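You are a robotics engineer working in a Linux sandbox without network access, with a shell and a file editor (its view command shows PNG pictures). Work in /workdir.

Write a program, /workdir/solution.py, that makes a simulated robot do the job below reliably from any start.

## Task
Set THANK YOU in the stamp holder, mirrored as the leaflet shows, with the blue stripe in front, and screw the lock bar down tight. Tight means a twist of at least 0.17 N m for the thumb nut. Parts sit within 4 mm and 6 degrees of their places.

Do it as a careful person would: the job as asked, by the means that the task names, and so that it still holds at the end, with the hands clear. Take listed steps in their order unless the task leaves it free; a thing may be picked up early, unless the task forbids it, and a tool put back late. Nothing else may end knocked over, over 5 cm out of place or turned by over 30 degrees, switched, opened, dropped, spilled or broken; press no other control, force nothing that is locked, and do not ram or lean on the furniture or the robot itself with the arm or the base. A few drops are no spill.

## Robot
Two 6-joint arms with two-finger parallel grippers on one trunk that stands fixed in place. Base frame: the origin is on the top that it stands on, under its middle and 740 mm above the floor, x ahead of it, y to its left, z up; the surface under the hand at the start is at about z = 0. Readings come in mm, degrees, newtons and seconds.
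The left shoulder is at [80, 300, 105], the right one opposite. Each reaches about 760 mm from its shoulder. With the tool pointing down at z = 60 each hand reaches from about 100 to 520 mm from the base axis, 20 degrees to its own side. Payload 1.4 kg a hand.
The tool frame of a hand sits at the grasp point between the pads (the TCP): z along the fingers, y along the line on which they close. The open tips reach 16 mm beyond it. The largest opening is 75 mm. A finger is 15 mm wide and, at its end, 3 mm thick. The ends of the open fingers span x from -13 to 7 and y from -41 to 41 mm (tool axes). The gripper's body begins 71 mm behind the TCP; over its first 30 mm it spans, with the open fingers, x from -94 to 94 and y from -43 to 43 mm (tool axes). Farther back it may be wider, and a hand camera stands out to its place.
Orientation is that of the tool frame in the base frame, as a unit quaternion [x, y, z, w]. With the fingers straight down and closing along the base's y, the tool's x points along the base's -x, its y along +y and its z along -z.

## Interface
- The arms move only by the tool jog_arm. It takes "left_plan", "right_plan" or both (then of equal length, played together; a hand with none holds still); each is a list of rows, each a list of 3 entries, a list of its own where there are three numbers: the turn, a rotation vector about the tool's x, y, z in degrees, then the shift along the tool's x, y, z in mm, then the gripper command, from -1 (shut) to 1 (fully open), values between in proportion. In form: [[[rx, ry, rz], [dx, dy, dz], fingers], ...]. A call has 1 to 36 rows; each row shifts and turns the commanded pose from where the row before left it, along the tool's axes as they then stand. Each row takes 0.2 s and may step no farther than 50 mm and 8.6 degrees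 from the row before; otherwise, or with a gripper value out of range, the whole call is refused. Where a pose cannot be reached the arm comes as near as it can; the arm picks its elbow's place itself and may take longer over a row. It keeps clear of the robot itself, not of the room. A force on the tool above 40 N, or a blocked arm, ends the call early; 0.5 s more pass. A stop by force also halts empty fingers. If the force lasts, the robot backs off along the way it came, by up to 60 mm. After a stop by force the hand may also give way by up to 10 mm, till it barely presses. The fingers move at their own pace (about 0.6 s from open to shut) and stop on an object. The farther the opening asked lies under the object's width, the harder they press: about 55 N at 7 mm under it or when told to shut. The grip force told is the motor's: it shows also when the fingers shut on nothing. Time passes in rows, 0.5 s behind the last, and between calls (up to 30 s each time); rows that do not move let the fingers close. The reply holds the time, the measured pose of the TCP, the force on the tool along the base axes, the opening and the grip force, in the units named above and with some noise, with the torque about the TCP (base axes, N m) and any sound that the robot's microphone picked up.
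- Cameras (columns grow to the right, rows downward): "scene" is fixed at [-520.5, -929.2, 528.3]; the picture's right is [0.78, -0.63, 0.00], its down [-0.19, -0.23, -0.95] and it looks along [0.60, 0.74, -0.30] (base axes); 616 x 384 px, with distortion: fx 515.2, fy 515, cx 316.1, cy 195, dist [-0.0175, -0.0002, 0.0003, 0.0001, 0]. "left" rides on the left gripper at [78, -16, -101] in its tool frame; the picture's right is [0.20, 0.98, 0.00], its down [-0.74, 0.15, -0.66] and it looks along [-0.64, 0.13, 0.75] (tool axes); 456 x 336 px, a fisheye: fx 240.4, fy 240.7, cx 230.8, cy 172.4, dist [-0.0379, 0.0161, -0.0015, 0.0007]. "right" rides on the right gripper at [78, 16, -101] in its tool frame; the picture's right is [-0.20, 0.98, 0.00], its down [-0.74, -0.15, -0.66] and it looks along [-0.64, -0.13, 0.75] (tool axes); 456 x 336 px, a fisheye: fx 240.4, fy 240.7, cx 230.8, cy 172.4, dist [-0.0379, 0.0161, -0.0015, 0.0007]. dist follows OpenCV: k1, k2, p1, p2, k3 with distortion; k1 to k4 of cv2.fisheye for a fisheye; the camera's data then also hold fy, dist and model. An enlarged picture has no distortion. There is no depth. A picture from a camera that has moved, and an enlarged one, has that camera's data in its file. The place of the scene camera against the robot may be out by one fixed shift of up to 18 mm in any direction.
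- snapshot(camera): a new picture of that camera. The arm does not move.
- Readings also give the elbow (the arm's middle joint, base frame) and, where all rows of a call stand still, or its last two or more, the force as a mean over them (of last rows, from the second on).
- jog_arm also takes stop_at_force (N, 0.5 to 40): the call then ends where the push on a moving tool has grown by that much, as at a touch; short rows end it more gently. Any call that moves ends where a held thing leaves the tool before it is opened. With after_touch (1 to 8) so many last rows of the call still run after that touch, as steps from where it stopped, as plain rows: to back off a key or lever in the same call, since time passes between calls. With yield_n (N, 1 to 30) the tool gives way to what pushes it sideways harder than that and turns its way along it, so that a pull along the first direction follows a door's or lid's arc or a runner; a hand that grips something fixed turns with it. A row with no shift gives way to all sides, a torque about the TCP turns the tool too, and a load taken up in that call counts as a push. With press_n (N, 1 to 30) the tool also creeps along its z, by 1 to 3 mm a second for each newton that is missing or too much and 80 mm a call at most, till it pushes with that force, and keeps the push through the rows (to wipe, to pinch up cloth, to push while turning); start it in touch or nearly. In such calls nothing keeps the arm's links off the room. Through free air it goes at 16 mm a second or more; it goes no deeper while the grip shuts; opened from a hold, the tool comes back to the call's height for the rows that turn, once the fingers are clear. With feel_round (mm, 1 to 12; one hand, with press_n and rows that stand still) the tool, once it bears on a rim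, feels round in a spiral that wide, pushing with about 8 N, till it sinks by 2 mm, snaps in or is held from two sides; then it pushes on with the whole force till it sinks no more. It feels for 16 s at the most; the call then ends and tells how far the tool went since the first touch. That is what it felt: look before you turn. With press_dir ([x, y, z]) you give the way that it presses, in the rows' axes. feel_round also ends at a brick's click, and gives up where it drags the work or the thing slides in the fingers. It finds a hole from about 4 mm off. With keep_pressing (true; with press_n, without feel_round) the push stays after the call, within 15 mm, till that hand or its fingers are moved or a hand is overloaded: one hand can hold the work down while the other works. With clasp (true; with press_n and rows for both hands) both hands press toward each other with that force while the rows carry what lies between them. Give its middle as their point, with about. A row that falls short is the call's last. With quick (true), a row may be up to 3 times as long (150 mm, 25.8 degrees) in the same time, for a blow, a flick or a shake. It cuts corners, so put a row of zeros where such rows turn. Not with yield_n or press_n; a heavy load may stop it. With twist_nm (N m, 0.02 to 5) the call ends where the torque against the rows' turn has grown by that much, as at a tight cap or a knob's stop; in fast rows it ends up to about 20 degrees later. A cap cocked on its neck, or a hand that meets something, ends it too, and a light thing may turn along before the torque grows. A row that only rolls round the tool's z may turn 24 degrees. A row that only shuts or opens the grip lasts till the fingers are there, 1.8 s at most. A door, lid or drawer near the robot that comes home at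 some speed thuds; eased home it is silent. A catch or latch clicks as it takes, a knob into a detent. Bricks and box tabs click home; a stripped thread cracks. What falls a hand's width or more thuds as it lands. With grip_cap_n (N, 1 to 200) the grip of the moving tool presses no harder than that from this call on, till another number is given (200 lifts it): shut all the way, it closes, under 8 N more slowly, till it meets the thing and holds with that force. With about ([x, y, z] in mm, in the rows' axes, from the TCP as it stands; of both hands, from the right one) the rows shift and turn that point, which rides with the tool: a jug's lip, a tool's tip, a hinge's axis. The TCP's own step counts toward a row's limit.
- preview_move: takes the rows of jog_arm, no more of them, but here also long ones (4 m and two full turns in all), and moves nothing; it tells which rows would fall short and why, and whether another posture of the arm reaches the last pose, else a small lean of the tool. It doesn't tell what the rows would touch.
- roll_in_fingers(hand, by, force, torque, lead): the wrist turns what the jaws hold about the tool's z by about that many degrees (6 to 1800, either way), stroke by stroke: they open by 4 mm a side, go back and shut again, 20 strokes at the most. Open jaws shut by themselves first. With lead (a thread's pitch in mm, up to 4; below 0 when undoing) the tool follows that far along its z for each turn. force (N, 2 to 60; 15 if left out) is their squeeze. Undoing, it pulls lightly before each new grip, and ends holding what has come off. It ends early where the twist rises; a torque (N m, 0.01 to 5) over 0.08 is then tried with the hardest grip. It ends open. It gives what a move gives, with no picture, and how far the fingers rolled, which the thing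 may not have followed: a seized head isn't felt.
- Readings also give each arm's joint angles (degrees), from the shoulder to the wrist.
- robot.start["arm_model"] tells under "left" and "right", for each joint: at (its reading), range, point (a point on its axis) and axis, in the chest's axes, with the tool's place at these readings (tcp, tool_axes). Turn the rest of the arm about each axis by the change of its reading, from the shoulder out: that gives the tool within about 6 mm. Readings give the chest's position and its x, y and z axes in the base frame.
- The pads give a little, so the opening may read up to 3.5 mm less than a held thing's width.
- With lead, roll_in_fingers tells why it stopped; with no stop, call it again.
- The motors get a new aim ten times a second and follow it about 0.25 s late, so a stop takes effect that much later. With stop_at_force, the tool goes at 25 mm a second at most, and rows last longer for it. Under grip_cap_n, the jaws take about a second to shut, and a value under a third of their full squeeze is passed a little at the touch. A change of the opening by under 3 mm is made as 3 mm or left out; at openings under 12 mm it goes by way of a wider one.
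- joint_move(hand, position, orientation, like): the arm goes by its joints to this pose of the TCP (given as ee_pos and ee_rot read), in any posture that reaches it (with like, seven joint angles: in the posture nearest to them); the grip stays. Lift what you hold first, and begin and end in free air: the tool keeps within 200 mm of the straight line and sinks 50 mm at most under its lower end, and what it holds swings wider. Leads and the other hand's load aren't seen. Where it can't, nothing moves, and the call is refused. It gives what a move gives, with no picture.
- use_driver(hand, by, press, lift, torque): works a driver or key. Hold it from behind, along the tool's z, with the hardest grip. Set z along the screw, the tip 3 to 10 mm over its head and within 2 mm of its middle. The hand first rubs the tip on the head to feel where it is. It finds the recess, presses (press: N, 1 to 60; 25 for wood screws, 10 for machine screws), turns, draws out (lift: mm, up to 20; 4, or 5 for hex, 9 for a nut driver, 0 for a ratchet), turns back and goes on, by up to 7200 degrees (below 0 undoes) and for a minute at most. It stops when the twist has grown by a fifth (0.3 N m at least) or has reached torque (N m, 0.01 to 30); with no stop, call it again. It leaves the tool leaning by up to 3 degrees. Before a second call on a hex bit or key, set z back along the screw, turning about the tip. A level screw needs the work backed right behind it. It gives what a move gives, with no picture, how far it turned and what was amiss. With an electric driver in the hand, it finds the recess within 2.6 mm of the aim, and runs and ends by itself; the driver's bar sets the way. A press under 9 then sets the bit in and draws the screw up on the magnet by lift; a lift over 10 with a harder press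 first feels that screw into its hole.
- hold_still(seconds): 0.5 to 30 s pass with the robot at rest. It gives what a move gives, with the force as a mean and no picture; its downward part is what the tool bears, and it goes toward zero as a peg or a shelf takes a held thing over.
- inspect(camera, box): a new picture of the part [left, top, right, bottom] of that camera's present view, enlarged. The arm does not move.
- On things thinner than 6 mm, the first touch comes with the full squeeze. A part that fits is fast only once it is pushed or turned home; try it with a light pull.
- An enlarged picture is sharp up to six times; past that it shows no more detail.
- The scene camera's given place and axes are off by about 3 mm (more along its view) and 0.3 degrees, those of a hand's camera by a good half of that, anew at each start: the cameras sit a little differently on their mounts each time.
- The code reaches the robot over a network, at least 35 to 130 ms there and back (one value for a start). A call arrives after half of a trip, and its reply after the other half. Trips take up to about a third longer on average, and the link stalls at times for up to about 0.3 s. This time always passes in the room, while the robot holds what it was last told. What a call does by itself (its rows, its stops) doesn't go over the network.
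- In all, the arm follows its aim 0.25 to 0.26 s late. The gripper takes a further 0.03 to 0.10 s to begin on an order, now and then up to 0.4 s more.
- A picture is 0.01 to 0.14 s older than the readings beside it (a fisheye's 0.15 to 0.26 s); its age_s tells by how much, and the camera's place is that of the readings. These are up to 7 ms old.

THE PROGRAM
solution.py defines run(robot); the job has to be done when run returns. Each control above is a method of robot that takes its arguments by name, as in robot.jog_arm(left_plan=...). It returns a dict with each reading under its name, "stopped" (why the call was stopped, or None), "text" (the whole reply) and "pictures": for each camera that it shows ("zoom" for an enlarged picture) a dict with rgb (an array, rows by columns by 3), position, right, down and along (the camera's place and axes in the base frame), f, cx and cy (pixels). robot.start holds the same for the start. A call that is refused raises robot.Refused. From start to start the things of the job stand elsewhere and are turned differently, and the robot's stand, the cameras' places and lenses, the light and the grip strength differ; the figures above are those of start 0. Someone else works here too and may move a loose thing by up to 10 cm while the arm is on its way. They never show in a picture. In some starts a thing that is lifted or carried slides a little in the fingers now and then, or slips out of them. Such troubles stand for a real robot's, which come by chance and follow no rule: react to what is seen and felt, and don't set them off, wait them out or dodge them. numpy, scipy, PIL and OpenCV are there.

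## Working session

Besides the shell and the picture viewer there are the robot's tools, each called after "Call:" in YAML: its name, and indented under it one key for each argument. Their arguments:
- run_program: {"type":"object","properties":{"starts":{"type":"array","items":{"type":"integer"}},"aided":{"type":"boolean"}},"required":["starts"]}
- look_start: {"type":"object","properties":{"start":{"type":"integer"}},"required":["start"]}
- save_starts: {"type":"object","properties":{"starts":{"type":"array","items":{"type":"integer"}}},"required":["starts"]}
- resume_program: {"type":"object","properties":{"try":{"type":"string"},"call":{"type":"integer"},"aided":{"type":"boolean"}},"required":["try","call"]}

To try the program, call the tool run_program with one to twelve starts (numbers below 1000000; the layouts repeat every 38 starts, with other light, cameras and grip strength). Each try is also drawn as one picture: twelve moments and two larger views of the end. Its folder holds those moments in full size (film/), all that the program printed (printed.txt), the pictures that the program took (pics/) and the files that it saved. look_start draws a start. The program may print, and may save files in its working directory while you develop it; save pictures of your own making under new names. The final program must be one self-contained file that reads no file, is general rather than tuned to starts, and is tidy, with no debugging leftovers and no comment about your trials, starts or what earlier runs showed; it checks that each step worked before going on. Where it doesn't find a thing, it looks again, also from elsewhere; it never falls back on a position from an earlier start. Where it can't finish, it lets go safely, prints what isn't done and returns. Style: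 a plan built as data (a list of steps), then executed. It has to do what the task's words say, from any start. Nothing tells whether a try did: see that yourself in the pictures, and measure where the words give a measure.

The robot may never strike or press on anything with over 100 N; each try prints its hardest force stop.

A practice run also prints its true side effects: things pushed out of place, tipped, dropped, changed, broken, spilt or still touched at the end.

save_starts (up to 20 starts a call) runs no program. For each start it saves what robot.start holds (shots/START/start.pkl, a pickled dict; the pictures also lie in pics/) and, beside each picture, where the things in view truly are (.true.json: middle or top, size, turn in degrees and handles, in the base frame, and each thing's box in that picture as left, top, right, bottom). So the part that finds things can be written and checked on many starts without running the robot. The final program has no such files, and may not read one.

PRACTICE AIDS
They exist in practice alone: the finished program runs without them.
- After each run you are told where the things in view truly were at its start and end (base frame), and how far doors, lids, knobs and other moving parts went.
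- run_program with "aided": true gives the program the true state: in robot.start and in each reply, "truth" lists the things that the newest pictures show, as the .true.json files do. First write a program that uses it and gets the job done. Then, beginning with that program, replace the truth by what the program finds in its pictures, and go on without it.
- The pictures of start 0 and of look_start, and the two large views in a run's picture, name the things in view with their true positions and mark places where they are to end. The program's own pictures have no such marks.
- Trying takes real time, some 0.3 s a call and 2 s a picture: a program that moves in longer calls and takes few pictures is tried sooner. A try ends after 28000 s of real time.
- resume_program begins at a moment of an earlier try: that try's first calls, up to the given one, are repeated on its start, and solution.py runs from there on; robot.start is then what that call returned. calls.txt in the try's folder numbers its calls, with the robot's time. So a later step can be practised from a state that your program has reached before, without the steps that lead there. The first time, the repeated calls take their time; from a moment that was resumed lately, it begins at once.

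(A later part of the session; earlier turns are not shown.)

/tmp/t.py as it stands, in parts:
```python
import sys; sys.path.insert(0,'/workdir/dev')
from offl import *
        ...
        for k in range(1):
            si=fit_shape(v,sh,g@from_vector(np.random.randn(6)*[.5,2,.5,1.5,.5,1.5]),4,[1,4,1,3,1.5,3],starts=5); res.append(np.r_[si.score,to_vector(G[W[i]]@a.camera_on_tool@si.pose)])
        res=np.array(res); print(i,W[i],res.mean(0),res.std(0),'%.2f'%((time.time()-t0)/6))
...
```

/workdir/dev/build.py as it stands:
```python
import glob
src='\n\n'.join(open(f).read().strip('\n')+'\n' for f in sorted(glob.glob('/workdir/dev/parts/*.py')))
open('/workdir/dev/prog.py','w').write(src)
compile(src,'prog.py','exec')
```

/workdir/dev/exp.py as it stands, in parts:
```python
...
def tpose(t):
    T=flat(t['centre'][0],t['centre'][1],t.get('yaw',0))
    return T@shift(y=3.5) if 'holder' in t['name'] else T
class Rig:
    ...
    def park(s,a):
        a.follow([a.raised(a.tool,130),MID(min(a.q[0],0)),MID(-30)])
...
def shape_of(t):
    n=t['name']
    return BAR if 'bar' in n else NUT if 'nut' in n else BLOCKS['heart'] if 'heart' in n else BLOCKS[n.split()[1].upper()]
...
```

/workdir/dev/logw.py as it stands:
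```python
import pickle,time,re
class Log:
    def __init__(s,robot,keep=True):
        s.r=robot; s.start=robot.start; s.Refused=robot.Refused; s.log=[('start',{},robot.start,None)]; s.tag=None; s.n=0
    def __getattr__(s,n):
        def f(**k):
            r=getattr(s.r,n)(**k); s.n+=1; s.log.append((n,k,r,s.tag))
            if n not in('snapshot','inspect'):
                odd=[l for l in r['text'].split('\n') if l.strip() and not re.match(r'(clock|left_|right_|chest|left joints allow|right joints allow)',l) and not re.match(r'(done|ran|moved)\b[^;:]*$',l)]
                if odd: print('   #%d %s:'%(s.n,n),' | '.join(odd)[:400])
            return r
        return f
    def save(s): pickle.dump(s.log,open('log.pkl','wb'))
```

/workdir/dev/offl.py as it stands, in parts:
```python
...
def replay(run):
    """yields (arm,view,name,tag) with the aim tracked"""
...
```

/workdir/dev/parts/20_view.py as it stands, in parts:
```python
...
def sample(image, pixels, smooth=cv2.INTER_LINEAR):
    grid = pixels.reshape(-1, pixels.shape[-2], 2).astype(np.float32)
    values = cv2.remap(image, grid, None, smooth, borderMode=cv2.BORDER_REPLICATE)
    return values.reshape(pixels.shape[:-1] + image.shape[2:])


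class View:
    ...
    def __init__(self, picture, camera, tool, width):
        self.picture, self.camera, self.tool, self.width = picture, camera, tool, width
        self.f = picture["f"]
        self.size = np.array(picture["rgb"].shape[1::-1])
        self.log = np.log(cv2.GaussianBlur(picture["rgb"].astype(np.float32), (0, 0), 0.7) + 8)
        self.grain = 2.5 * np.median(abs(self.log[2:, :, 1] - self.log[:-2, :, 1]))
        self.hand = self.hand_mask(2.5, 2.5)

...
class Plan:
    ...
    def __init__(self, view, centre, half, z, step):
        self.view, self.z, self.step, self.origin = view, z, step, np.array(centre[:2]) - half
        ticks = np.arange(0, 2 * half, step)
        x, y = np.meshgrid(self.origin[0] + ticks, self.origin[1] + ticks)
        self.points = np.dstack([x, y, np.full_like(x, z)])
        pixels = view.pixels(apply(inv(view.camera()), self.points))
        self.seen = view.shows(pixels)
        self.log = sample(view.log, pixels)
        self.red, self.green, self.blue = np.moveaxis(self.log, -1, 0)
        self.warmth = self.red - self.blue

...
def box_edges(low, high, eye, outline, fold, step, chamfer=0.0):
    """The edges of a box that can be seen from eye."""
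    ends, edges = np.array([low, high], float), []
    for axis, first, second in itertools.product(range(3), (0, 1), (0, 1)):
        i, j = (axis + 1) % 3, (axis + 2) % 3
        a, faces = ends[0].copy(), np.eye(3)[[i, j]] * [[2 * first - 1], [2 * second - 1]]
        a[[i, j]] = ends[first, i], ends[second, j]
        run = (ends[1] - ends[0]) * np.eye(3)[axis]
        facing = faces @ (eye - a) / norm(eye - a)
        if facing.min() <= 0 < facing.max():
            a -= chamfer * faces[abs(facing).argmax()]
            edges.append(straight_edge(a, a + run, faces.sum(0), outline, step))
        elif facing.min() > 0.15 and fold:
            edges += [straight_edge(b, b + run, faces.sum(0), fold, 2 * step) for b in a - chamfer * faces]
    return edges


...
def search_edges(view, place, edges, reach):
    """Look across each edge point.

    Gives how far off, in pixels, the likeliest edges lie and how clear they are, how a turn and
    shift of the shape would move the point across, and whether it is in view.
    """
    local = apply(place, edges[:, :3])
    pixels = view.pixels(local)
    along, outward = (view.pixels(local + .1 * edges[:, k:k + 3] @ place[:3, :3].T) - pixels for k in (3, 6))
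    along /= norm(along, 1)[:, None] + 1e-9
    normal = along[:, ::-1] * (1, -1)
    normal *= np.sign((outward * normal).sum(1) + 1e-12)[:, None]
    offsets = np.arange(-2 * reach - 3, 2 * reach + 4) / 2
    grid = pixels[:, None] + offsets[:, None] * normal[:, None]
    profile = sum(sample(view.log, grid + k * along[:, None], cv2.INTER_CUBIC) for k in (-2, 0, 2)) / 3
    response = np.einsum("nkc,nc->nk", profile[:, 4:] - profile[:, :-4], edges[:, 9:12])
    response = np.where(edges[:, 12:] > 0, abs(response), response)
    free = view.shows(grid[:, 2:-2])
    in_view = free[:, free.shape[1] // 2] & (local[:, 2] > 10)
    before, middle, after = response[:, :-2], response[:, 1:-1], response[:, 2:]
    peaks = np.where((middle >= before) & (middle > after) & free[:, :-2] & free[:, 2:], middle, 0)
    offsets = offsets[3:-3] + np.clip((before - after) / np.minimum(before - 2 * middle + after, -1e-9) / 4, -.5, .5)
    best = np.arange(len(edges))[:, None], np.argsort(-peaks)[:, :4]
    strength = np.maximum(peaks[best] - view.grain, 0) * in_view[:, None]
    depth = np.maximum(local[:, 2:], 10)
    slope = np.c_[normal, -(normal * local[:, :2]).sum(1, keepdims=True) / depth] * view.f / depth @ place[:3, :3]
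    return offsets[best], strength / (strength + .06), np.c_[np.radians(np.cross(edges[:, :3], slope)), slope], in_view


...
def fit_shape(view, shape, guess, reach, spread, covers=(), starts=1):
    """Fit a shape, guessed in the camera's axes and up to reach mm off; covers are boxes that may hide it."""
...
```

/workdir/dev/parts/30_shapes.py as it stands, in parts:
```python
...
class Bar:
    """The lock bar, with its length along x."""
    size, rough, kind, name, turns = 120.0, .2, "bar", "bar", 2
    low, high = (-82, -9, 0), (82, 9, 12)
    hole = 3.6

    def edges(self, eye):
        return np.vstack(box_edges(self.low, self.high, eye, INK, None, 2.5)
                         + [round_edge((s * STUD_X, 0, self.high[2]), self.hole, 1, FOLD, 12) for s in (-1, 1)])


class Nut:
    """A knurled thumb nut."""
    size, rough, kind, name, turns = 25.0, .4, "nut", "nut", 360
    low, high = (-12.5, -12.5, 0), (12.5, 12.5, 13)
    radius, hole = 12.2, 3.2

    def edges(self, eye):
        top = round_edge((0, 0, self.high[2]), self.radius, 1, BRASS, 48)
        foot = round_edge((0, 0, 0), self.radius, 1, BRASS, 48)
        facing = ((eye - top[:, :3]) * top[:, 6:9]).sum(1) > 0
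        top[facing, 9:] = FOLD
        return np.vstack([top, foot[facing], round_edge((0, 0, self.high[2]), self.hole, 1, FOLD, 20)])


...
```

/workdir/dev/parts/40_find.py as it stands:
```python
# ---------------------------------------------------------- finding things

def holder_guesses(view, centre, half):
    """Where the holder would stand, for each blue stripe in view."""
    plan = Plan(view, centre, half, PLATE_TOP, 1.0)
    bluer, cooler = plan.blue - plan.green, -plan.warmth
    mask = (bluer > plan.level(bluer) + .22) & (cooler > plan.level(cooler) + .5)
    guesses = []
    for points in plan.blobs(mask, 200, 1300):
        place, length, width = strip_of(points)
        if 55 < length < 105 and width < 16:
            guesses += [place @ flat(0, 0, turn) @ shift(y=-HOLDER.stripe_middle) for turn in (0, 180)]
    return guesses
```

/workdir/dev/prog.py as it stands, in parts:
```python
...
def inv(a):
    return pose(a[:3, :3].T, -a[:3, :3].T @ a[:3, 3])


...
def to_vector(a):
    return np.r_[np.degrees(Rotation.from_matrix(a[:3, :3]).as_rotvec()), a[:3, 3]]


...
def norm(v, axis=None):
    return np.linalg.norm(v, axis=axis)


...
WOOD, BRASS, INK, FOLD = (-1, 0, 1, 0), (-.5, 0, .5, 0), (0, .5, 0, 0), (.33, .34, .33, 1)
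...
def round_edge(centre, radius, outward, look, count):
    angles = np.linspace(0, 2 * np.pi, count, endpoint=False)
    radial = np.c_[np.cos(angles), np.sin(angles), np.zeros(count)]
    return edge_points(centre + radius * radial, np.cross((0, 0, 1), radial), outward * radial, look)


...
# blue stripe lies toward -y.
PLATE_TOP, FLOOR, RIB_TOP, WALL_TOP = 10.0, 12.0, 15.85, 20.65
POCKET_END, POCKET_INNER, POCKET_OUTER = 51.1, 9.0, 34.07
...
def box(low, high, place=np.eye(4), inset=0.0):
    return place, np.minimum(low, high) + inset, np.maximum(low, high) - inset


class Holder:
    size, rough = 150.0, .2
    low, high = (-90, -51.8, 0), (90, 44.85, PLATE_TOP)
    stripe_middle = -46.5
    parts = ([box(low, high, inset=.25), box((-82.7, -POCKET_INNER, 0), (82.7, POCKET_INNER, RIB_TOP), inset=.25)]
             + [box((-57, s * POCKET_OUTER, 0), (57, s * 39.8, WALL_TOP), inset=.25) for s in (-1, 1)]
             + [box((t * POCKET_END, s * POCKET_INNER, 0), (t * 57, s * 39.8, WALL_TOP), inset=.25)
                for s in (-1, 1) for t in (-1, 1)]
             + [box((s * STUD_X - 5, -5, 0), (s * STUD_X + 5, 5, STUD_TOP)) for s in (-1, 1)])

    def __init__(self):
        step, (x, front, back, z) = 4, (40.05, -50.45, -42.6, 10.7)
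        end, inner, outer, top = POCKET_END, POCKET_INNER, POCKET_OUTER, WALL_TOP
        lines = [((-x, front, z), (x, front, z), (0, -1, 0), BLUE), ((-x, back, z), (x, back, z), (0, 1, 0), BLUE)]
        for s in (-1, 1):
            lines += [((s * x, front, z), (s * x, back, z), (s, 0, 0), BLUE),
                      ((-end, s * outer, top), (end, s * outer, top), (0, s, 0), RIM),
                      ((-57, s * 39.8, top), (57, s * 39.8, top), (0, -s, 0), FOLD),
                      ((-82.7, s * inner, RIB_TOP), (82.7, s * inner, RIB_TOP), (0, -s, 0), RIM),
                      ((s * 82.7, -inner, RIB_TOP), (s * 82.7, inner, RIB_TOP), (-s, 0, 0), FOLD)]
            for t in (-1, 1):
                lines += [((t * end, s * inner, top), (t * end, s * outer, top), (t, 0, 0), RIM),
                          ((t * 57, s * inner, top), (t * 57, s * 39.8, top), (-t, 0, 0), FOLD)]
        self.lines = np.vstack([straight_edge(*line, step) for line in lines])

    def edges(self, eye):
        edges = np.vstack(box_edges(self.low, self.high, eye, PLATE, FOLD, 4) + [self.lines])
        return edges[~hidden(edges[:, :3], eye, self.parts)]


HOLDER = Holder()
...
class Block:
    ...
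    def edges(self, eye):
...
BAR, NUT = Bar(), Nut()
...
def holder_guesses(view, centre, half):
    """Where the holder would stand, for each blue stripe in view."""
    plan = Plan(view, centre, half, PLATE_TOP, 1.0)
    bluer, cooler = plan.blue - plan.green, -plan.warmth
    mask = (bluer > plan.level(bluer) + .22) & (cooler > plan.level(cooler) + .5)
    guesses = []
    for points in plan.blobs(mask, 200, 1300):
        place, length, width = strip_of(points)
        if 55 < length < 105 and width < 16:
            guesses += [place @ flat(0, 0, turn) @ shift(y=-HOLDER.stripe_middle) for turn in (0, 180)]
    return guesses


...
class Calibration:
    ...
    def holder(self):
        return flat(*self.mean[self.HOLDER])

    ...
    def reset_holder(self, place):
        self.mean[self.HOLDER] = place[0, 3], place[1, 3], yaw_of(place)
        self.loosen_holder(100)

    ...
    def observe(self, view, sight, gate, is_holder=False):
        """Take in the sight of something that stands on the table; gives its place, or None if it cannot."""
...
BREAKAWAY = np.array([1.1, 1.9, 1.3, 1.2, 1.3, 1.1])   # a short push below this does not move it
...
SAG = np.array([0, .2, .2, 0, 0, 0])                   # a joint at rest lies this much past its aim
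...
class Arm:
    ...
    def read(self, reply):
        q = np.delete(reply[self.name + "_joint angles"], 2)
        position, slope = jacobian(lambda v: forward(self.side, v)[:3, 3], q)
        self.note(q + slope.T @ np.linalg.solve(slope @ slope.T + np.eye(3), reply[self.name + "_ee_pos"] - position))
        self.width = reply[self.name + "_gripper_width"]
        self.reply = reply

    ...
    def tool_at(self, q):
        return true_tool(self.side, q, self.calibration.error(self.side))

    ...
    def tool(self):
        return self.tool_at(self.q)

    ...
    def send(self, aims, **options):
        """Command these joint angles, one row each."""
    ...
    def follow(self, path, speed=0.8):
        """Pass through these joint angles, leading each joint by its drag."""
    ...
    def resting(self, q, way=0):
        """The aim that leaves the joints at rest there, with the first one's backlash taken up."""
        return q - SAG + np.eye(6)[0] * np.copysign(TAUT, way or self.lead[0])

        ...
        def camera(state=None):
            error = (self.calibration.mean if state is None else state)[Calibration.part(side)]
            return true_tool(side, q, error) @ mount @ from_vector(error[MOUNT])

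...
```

View /tmp/a.png

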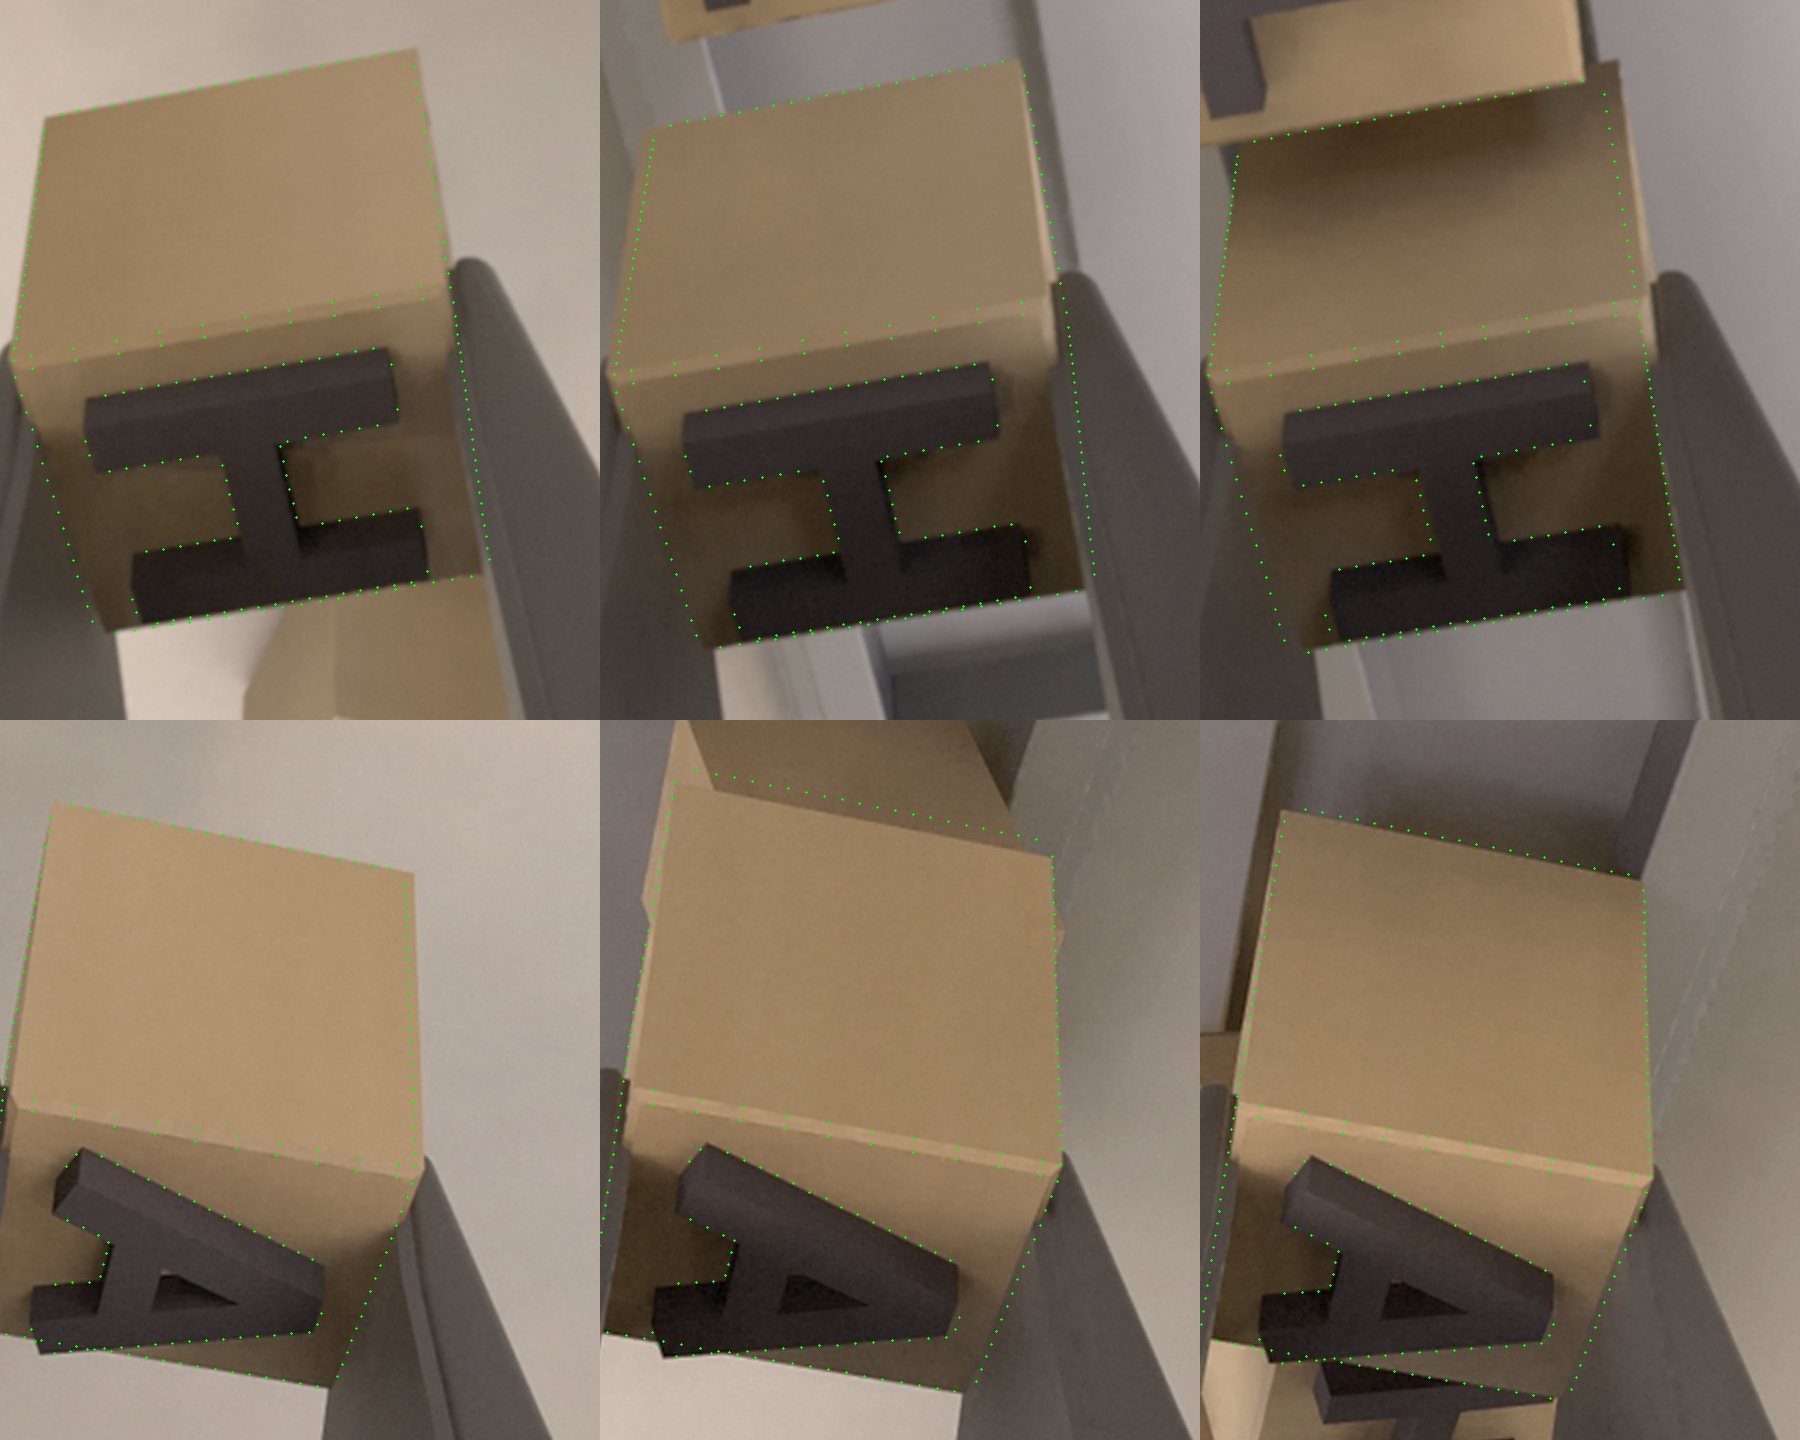

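```bash
cd /workdir/dev; python - <<'E'
s=open('/workdir/dev/parts/20_view.py').read()
s=s.replace('''    """The edges of a box that can be seen from eye."""''','''    """The edges of a box that can be seen from eye; its top edges may have a chamfer."""''')
s=s.replace('''        facing = faces @ (eye - a) / norm(eye - a)
''','''        facing = faces @ (eye - a) / norm(eye - a)
        lines = a - faces * (chamfer if faces[:, 2].max() > 0 else 0)
''').replace('''            a -= chamfer * faces[abs(facing).argmax()]
''','''            a = lines[abs(facing).argmax()]
''').replace("for b in a - chamfer * faces]","for b in lines]")
open('/workdir/dev/parts/20_view.py','w').write(s)
s=open('/tmp/t.py').read()
s=s.replace("starts=5","[box((-20,s*11,-30),(8,s*20,16.5),inv(a.camera_on_tool)) for s in(-1,1)],starts=5").replace("np.random.randn(6)*","0*np.random.randn(6)*")
open('/tmp/t.py','w').write(s)
E
python /tmp/t.py | cut -c1-52
cat > /tmp/t2.py <<'E'
import sys; sys.path.insert(0,'/workdir/dev')
from offl import *
from exp import shape_of
cal,arms,views,log=replay('/workdir/runs/018_start21')
H=[tpose(t) for t in log[0][2]['truth'] if 'holder' in t['name']][0]
cal.reset_holder(H); D=[]
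for a,v,n,tag in views:
    if n!='inspect': continue
    if not tag:
        si=fit_shape(v,HOLDER,inv(v.camera())@cal.holder,25,[4,4,4,15,15,20])
        if si.score>.45: cal.observe(v,si,6,True)
        continue
    t=tag['t']; sh=shape_of(t); g=cal.holder@inv(H)@tpose(t)
    si=fit_shape(v,sh,inv(v.camera())@g,6,[2,2,4,5,5,5],starts=3)
    d=to_vector(inv(g)@v.camera()@si.pose)
    print(sh.name,'%.2f'%si.score,d)
    if sh.kind=='block' and si.score>.3: D.append(d)
print(np.mean(D,0),np.std(D,0))
E
python /tmp/t2.py
```

```text
49 T [ 0.61 -0.77 -1.4  -0.34  0.31 -0.34 -2.16] [0.
53 T [ 0.59 -0.55  0.45  0.43 -1.97 -0.64 -0.87] [0.
57 T [ 0.6  -0.26 -0.88  0.2  -0.31 -0.19 -1.85] [0.
72 T [ 0.59 -0.72  0.72  0.15 -2.7  -0.84 -0.22] [0.
89 H [ 0.6   0.08  1.16 -0.08  1.99 -0.52 -2.38] [0.
92 H [ 0.55  0.53  1.04 -0.37  1.97 -0.21 -2.56] [0.
96 H [ 0.53 -0.07 -0.33 -0.05  3.18 -0.7  -1.91] [0.
110 H [ 0.48  0.08 -0.08 -0.13  3.04 -0.66 -1.85] [0
136 A [ 0.59  0.33  0.57  0.1  -0.42 -0.07 -0.64] [0
140 A [ 0.55  0.27  0.82 -0.13 -0.99 -0.18 -0.2 ] [0
143 A [ 0.57  0.82 -0.81  0.22  0.52  0.26 -0.75] [0
157 A [ 0.51 -0.16  0.56 -0.29 -0.92 -0.39 -0.07] [0
175 N [ 0.55 -0.19  0.48 -0.18  3.56 -0.64 -0.07] [0
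179 N [ 0.54  0.24 -0.05 -0.43  2.84 -0.04 -1.74] [0
T 0.70 [ 0.52  0.27 -0.5   0.27 -1.25 -0.08]
T 0.00 [-0.    0.03 -0.    0.36  0.   -0.17]
A 0.69 [-0.19 -0.16  0.08 -0.92  0.88 -2.36]
A 0.66 [ 0.09 -0.73 -0.01 -0.39  0.52 -1.82]
K 0.57 [-0.1  -0.38  0.13  0.16 -1.62 -0.6 ]
K 0.55 [ 0.66 -0.56  0.55  2.52 -1.01 -1.67]
O 0.55 [-0.1   0.19 -0.11  0.11  0.45 -2.1 ]
O 0.53 [ 0.38 -0.7   1.1   0.94 -0.3  -2.64]
heart 0.70 [-0.21 -0.1  -0.59  0.54  0.2  -1.37]
heart 0.59 [ 0.05 -0.72 -0.05 -0.02 -1.   -1.25]
nut 0.61 [-0.44  2.14  0.01 -0.27 -1.17 -2.8 ]
nut 0.64 [-2.51  2.84  0.   -1.49 -1.36 -4.82]
V 0.65 [ 0.19 -0.04 -0.43  0.25 -1.55 -1.37]
V 0.65 [ 0.21  0.52 -0.3   0.74 -0.71 -1.88]
H 0.66 [-0.1  -0.16  0.22 -0.97 -2.13 -1.82]
H 0.60 [-0.03  0.49 -0.09 -1.47 -2.65 -3.42]
N 0.58 [-0.29  0.64  0.64  1.97 -0.74 -1.78]
N 0.50 [-1.17 -0.21  0.39  1.55  0.3  -2.08]
heart 0.59 [-0.17 -0.36 -0.57 -1.6   0.42 -1.12]
heart 0.57 [ 0.8   0.   -0.23 -2.08 -0.06 -2.34]
Y 0.65 [ 0.    0.19 -0.16  2.4   1.12 -2.68]
Y 0.62 [-0.72 -0.1   0.56  2.61  0.02 -3.73]
U 0.58 [ 0.08  0.36 -0.24  0.46 -0.19 -0.37]
U 0.55 [-0.56  0.54  0.37  1.08 -1.03 -1.07]
bar 0.66 [ 4.9  -0.35 -0.2  -0.88 -1.48 -5.35]
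bar 0.58 [  1.79  -1.32  -0.61  -2.01   1.62 -11.36]
nut 0.59 [ 1.29  0.25 -0.    1.62 -1.14 -2.52]
nut 0.65 [-1.48  3.36  0.    0.56 -2.92 -4.97]
[-0.03 -0.05  0.04  0.39 -0.49 -1.79] [0.44 0.42 0.43 1.32 0.98 0.89]
```

```bash
cd /workdir/dev; python - <<'E'
s=open('/workdir/dev/parts/20_view.py').read()
s=s.replace('''        self.log = np.log(cv2.GaussianBlur(picture["rgb"].astype(np.float32), (0, 0), 0.7) + 8)
        self.grain = 2.5 * np.median(abs(self.log[2:, :, 1] - self.log[:-2, :, 1]))''','''        self.rgb = cv2.GaussianBlur(picture["rgb"].astype(np.float32), (0, 0), 0.7) + 8
        self.grain = 2.5 * np.median(abs(np.log(self.rgb[2:, :, 1] / self.rgb[:-2, :, 1])))''')
s=s.replace("self.log = sample(view.log, pixels)","self.log = np.log(sample(view.rgb, pixels))")
s=s.replace('''sum(sample(view.log, grid + k * along[:, None], cv2.INTER_CUBIC) for k in (-2, 0, 2)) / 3
    response = np.einsum("nkc,nc->nk", profile[:, 4:] - profile[:, :-4], edges[:, 9:12])''','''sum(sample(view.rgb, grid + k * along[:, None], cv2.INTER_CUBIC) for k in (-2, 0, 2)) / 3
    level = ndimage.uniform_filter1d(profile, 25, axis=1, mode="nearest")[:, 2:-2]
    response = np.einsum("nkc,nc->nk", (profile[:, 4:] - profile[:, :-4]) / level, edges[:, 9:12])''')
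open('/workdir/dev/parts/20_view.py','w').write(s)
E
python /tmp/t.py | cut -c1-52; python /tmp/t2.py | tail -22
```

```text
49 T [ 0.6  -0.77 -1.43 -0.3   0.16 -0.37 -1.99] [0.
53 T [ 0.59 -0.56 -1.33 -0.32  0.06 -0.33 -1.96] [0.
57 T [ 0.61 -0.24 -0.92  0.23 -0.35 -0.2  -1.77] [0.
72 T [ 0.56 -0.66  0.68  0.24 -2.83 -0.89 -0.05] [0.
89 H [ 0.59  0.13  1.2  -0.09  2.2  -0.56 -2.03] [0.
92 H [ 0.56  0.52  1.14 -0.4   2.15 -0.29 -2.22] [0.
96 H [ 0.52  0.01 -0.02 -0.18  3.23 -0.71 -1.57] [0.
110 H [ 0.48  0.1   0.19 -0.16  3.14 -0.71 -1.48] [0
136 A [ 0.57  0.34  0.45  0.06 -0.53 -0.1  -0.45] [0
140 A [ 0.55  0.29  0.58 -0.08 -0.87 -0.17 -0.17] [0
143 A [ 0.58  0.82 -0.79  0.17  0.5   0.24 -0.75] [0
157 A [ 0.51 -0.15  0.68 -0.23 -1.09 -0.42  0.02] [0
175 N [ 0.56 -0.37  0.36 -0.03  3.43 -0.66 -0.46] [0
179 N [ 0.54 -0.64  0.24  0.19  3.4  -0.75 -0.57] [0
O 0.53 [ 0.37 -0.75  1.08  1.18 -0.28 -2.56]
heart 0.70 [-0.12 -0.12 -0.6   0.67  0.17 -1.27]
heart 0.60 [ 0.03 -0.73 -0.15  0.22 -0.91 -1.45]
nut 0.60 [-0.36  2.21  0.01 -0.46 -1.13 -2.24]
nut 0.63 [-2.61  2.85 -0.   -1.51 -1.37 -4.29]
V 0.65 [ 0.14 -0.02 -0.4   0.34 -1.19 -1.23]
V 0.65 [ 0.22  0.54 -0.33  0.72 -0.47 -1.73]
H 0.66 [-0.05 -0.09  0.21 -0.98 -2.04 -1.76]
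H 0.60 [ 0.02  0.6  -0.07 -1.43 -2.64 -3.16]
N 0.58 [-0.35  0.52  0.6   1.92 -0.57 -1.79]
N 0.52 [-1.16 -0.35  0.44  1.5   0.38 -2.24]
heart 0.60 [-0.05 -0.28 -0.59 -1.61  0.54 -1.14]
heart 0.57 [ 0.85  0.06 -0.23 -2.14  0.01 -2.15]
Y 0.65 [-0.05  0.13 -0.19  2.26  1.02 -2.67]
Y 0.62 [-0.75 -0.16  0.57  2.5  -0.02 -3.55]
U 0.58 [-0.    0.44 -0.26  0.39 -0.34 -0.41]
U 0.55 [-0.66  0.56  0.33  1.04 -1.23 -1.01]
bar 0.66 [ 2.95  0.18 -0.08 -0.81 -1.49 -6.37]
bar 0.62 [ 3.31  0.67 -0.22 -2.45  0.29 -5.55]
nut 0.59 [ 1.48  0.23  0.    1.52 -1.2  -2.1 ]
nut 0.63 [-1.59  3.59  0.01  0.48 -2.97 -4.66]
[-0.03 -0.04  0.03  0.42 -0.43 -1.71] [0.44 0.42 0.43 1.28 0.9  0.86]
```

```bash
cd /workdir/dev; python - <<'E'
s=open('/workdir/dev/parts/30_shapes.py').read()
s=s.replace("PLATE_TOP, FLOOR, RIB_TOP, WALL_TOP = 10.0, 12.0, 15.85, 20.65","FLOOR, RIB_TOP, WALL_TOP = 12.0, 17.85, 22.65")
s=s.replace("(-90, -51.8, 0), (90, 44.85, PLATE_TOP)","(-90, -51.8, 2), (90, 44.85, FLOOR)").replace("-42.6, 10.7)","-42.6, 12.7)")
open('/workdir/dev/parts/30_shapes.py','w').write(s)
E
sed -i 's/half, PLATE_TOP, 1.0/half, FLOOR, 1.0/' parts/40_find.py
cat > /tmp/t3.py <<'E'
import sys; sys.path.insert(0,'/workdir/dev')
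from offl import *
from exp import shape_of
import prog
cal,arms,views,log=replay('/workdir/runs/018_start21')
H=[tpose(t) for t in log[0][2]['truth'] if 'holder' in t['name']][0]
cal.reset_holder(H); D=[]; N=[]
for a,v,n,tag in views:
    if n!='inspect': continue
    if not tag:
        si=fit_shape(v,HOLDER,inv(v.camera())@cal.holder,25,[4,4,4,15,15,20])
        if si.score>.45: cal.observe(v,si,6,True)
        continue
    t=tag['t']; sh=shape_of(t); g=cal.holder@inv(H)@tpose(t)
    if sh.kind!='block': N.append((v,sh,inv(v.camera())@g)); continue
    si=fit_shape(v,sh,inv(v.camera())@g,6,[2,2,4,5,5,5],starts=3)
    if si.score>.3: cal.observe(v,si,6); D.append(to_vector(inv(g)@v.camera()@si.pose))
print(np.mean(D,0),np.std(D,0))
for r,h,z in((12.2,13,0),(12.1,13,0),(12.1,12.5,0),(12.1,12,0),(12.1,12,1),(12.1,13,1),(12.1,13,2),(12.1,13,-1)):
    def edges(eye):
        top = round_edge((0, 0, h), r, 1, BRASS, 48); foot = round_edge((0, 0, z), r, 1, BRASS, 48)
        facing = ((eye - top[:, :3]) * top[:, 6:9]).sum(1) > 0; top[facing, 9:] = FOLD
        return np.vstack([top, foot[facing], round_edge((0, 0, h), 3.2, 1, FOLD, 20)])
    NUT.edges=edges; out=[]
    for v,sh,g in N:
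        if sh is NUT:
            si=fit_shape(v,sh,g,6,[2,2,4,5,5,5],starts=3); d=to_vector(inv(g)@si.pose); out.append([si.score,norm(d[:2]),d[5]])
    print(r,h,z,np.array(out).T.round(2).tolist())
for l,w,h in((82,9,12),(82,8.75,12),(81.5,8.75,12),(81,8.75,12),(82,8.75,11),(82,8.75,10),(82,9,10),(82,9,9),(82,8.5,10)):
    BAR.low=(-l,-w,0);BAR.high=(l,w,h); out=[]
    for v,sh,g in N:
        if sh is BAR:
            si=fit_shape(v,sh,g,6,[2,2,4,5,5,5],starts=3); d=to_vector(inv(g)@si.pose); out.append([si.score,d[0],d[1],d[5]])
    print(l,w,h,np.array(out).T.round(2).tolist())
E
python /tmp/t3.py
```

```text
[-0.03 -0.04  0.01  0.44 -0.52  0.07] [0.35 0.33 0.43 1.52 1.14 0.49]
12.2 13 0 [[0.6, 0.63, 0.59, 0.62], [2.18, 3.79, 1.61, 3.78], [-0.59, -2.73, -0.18, -2.73]]
12.1 13 0 [[0.6, 0.63, 0.59, 0.63], [2.05, 3.91, 1.63, 3.9], [0.73, -1.54, 0.99, -1.61]]
12.1 12.5 0 [[0.6, 0.64, 0.59, 0.64], [1.77, 3.49, 1.38, 3.41], [1.36, -0.8, 1.57, -0.81]]
12.1 12 0 [[0.6, 0.65, 0.59, 0.65], [1.51, 3.01, 1.28, 2.95], [1.96, -0.01, 2.18, -0.05]]
12.1 12 1 [[0.61, 0.67, 0.59, 0.66], [1.02, 1.91, 0.9, 1.81], [2.13, 0.75, 2.38, 0.73]]
12.1 13 1 [[0.6, 0.65, 0.59, 0.65], [1.51, 2.99, 1.2, 2.93], [0.99, -0.97, 1.15, -1.01]]
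12.1 13 2 [[0.61, 0.67, 0.59, 0.66], [1.02, 1.91, 0.9, 1.8], [1.15, -0.22, 1.41, -0.23]]
12.1 13 -1 [[0.61, 0.57, 0.6, 0.57], [2.5, 1.0, 1.96, 1.44], [0.58, 0.45, 0.8, 0.03]]
82 9 12 [[0.66, 0.62], [2.74, 3.11], [0.18, 0.65], [-4.66, -3.98]]
82 8.75 12 [[0.67, 0.63], [0.71, 1.5], [-0.08, -0.1], [-3.33, -2.85]]
81.5 8.75 12 [[0.65, 0.62], [1.49, 1.71], [-0.12, 0.12], [-2.35, -2.72]]
81 8.75 12 [[0.64, 0.62], [2.31, 1.72], [-0.14, 0.2], [-1.31, -2.48]]
82 8.75 11 [[0.67, 0.63], [-0.68, 0.82], [-0.09, -0.23], [-2.41, -1.67]]
82 8.75 10 [[0.67, 0.62], [-2.21, 1.07], [-0.03, -0.12], [-1.36, 1.12]]
82 9 10 [[0.66, 0.62], [0.08, 1.57], [0.21, 0.48], [-2.77, -1.74]]
82 9 9 [[0.66, 0.62], [-0.44, 0.99], [-0.19, 0.36], [-0.58, -0.57]]
82 8.5 10 [[0.61, 0.63], [-0.77, -0.5], [-0.17, -1.3], [3.99, 2.54]]
```

```bash
cd /workdir; sed -i 's/foot = round_edge((0, 0, 0), self.radius/foot = round_edge((0, 0, self.boss), self.radius/; s/radius, hole = 12.2, 3.2/radius, hole, boss = 12.2, 3.2, 3.6/; s/low, high = (-82, -9, 0), (82, 9, 12)/low, high = (-82, -8.8, 1), (82, 8.8, 12)/' dev/parts/30_shapes.py; python dev/build.py
cat > solution.py <<'E'
import sys; sys.path.insert(0,'/workdir/dev')
from exp import *
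def run(robot):
    R=Rig(robot); rng=np.random.default_rng(0)
    for a in R.arms:
        a.opening=36; a.follow([np.r_[a.q[0],a.q[1]-15,a.q[2]+2,84,90,0],MID(a.q[0]),MID(-30)])
    for a,q0 in zip(R.arms,([57,32.5,66,83,89,-34],[45,10,88,77,90,30])):
        q0=np.array(q0,float); a.follow([MID(q0[0]),q0])
        for sg in([0,0,0,1,1,1],[1,1,0,0,0,0],[0,0,1,0,0,0],[1,1,1,1,1,1],[1,1,1,-1,1,1]):
          sg=np.array(sg,float)
          for hi,lo,n,gap in((1.3,.7,10,1),(1.4,.8,12,0)):
            E=[]
            for rep in range(8):
                c=np.where(sg!=0,q0+rng.uniform(-.5,.5,6),a.q); rows=[c-SAG]
                for k,A in enumerate(np.linspace(hi,lo,n)):
                    rows+=[c-SAG+(-1)**(k+rep)*A*sg*BREAKAWAY]+[c-SAG]*gap
                rows+=[a.resting(c)]
                try: a.send(rows)
                except Interrupted as e: print('int',e)
                E.append(np.r_[a.q-c,a.tool[:3,3]-a.tool_at(c)[:3,3]])
            E=np.array(E); print(a.side,sg.astype(int),gap,np.sqrt((E**2).mean(0)))
        R.park(a)
E
```

```text
(no output)
```

Call:
run_program:
  starts: [9]

```text
start 9: the program ran to its end; ended at 726 s after 168 calls; force stops 0; side effects: none; picture: runs/023_start9/film.png
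truly, at the start (base frame, mm): stamp holder middle [261.0, 19.0, 21.0], turned -97.0 degrees; letter t block middle [416.0, -83.0, 17.0], turned -168.0 degrees; letter h block middle [111.0, 135.0, 17.0], turned -26.0 degrees; letter a block middle [225.0, -119.0, 17.0], turned 112.0 degrees; letter n block middle [408.0, 246.0, 17.0], turned -119.0 degrees; letter k block middle [338.0, 182.0, 17.0], turned 64.0 degrees; heart block middle [292.0, 154.0, 17.0], turned -97.0 degrees; letter y block middle [404.0, -142.0, 17.0], turned -178.0 degrees; letter o block middle [43.0, -104.0, 17.0], turned 117.0 degrees; letter u block middle [254.0, 196.0, 17.0], turned 127.0 degrees; heart block middle [109.0, 51.0, 17.0], turned -7.0 degrees; lock bar middle [391.0, 30.0, 6.0], turned 57.0 degrees; thumb nut middle [356.0, -221.0, 7.0], turned 26.0 degrees; thumb nut middle [123.0, -119.0, 7.0], turned -177.0 degrees; lantern post middle [385.0, -333.0, 80.0], turned 90.0 degrees; letter v block middle [275.0, 315.0, 17.0], turned -89.0 degrees
truly, at the end (base frame, mm): stamp holder middle [261.0, 19.0, 21.0], turned -97.0 degrees; letter t block middle [416.0, -83.0, 17.0], turned -168.0 degrees; letter h block middle [111.0, 135.0, 17.0], turned -26.0 degrees; letter a block middle [225.0, -119.0, 17.0], turned 112.0 degrees; letter n block middle [408.0, 246.0, 17.0], turned -119.0 degrees; letter k block middle [338.0, 182.0, 17.0], turned 64.0 degrees; heart block middle [292.0, 154.0, 17.0], turned -97.0 degrees; letter y block middle [404.0, -142.0, 17.0], turned -178.0 degrees; letter o block middle [43.0, -104.0, 17.0], turned 117.0 degrees; letter u block middle [254.0, 196.0, 17.0], turned 127.0 degrees; heart block middle [109.0, 51.0, 17.0], turned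 -7.0 degrees; lock bar middle [391.0, 30.0, 6.0], turned 57.0 degrees; thumb nut middle [356.0, -221.0, 7.0], turned 26.0 degrees; thumb nut middle [123.0, -119.0, 7.0], turned -177.0 degrees; doily panel middle [235.0, -437.0, 59.0], turned 0.0 degrees; doily panel middle [235.0, -399.0, 59.0], turned 0.0 degrees
1 [0 0 0 1 1 1] 1 [0.03 0.03 0.04 0.17 0.07 0.1  0.5  0.61 0.3 ]
1 [0 0 0 1 1 1] 0 [0.04 0.03 0.18 0.18 0.07 0.23 0.48 0.79 0.6 ]
1 [1 1 0 0 0 0] 1 [0.07 0.12 0.09 0.08 0.08 0.02 0.4  0.51 0.67]
1 [1 1 0 0 0 0] 0 [0.11 0.32 0.33 0.07 0.09 0.05 0.64 0.98 2.31]
1 [0 0 1 0 0 0] 1 [0.05 0.02 0.32 0.03 0.02 0.06 0.75 0.98 1.1 ]
1 [0 0 1 0 0 0] 0 [0.03 0.04 0.25 0.05 0.01 0.04 0.56 0.76 1.01]
1 [1 1 1 1 1 1] 1 [0.11 0.22 0.18 0.15 0.07 0.13 0.69 0.87 1.58]
1 [1 1 1 1 1 1] 0 [0.11 0.13 0.41 0.3  0.08 0.1  0.75 1.37 1.72]
1 [ 1  1  1 -1  1  1] 1 [0.09 0.19 0.17 0.16 0.07 0.11 0.51 0.71 1.33]
1 [ 1  1  1 -1  1  1] 0 [0.12 0.13 0.6  0.27 0.06 0.23 1.32 1.51 2.5 ]
-1 [0 0 0 1 1 1] 1 [0.05 0.03 0.04 0.14 0.05 0.07 0.38 0.48 0.2 ]
-1 [0 0 0 1 1 1] 0 [0.05 0.05 0.05 0.09 0.12 0.15 0.34 0.42 0.21]
-1 [1 1 0 0 0 0] 1 [0.11 0.1  0.05 0.05 0.04 0.07 0.43 0.29 0.58]
-1 [1 1 0 0 0 0] 0 [0.26 0.28 0.11 0.06 0.09 0.1  0.96 1.06 1.4 ]
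-1 [0 0 1 0 0 0] 1 [0.03 0.05 0.16 0.04 0.05 0.01 0.43 0.4  0.66]
-1 [0 0 1 0 0 0] 0 [0.04 0.02 0.24 0.02 0.03 0.   0.66 0.64 0.91]
-1 [1 1 1 1 1 1] 1 [0.15 0.15 0.27 0.15 0.04 0.12 0.97 0.79 0.97]
-1 [1 1 1 1 1 1] 0 [0.12 0.25 0.32 0.27 0.07 0.15 0.77 0.94 1.16]
-1 [ 1  1  1 -1  1  1] 1 [0.15 0.12 0.22 0.15 0.09 0.18 0.84 0.64 1.04]
-1 [ 1  1  1 -1  1  1] 0 [0.25 0.29 0.5  0.34 0.13 0.16 1.79 1.1  1.02]
```

```bash
cd /workdir/runs; for r in 015_start* 020_start* 021* 022* 023*; do echo $r $(stat -c '%w' $r | cut -c12-19) $(stat -c '%y' $r/solution.py $r/printed.txt $r/film.png | cut -c12-19) $(tail -1 $r/calls.txt); done
```

```text
015_start0 01:46:53 01:46:53 01:46:54 00:00:00 102 68.1 s jog_arm
015_start1 01:46:41 01:46:41 01:46:42 00:00:00 102 73.5 s jog_arm
015_start13 01:46:41 01:46:41 01:46:42 00:00:00 102 68.7 s jog_arm
015_start21 01:46:54 01:46:54 01:46:54 00:00:00 102 71.0 s jog_arm
015_start31 01:46:41 01:46:41 01:46:42 00:00:00 102 73.5 s jog_arm
015_start9 01:46:40 01:46:40 01:46:41 00:00:00 102 69.5 s jog_arm
020_start21 02:28:00 02:28:00 02:28:00 00:00:00 224 246.0 s jog_arm
020_start4 02:28:00 02:28:00 02:28:01 00:00:00 224 234.8 s jog_arm
021_start21 02:37:23 02:37:23 02:41:56 00:00:00 207 289.3 s jog_arm
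022_start9 02:43:48 02:43:48 02:47:19 00:00:00 70 357.0 s jog_arm
023_start9 02:53:31 02:53:31 02:59:58 00:00:00 168 726.4 s jog_arm
```

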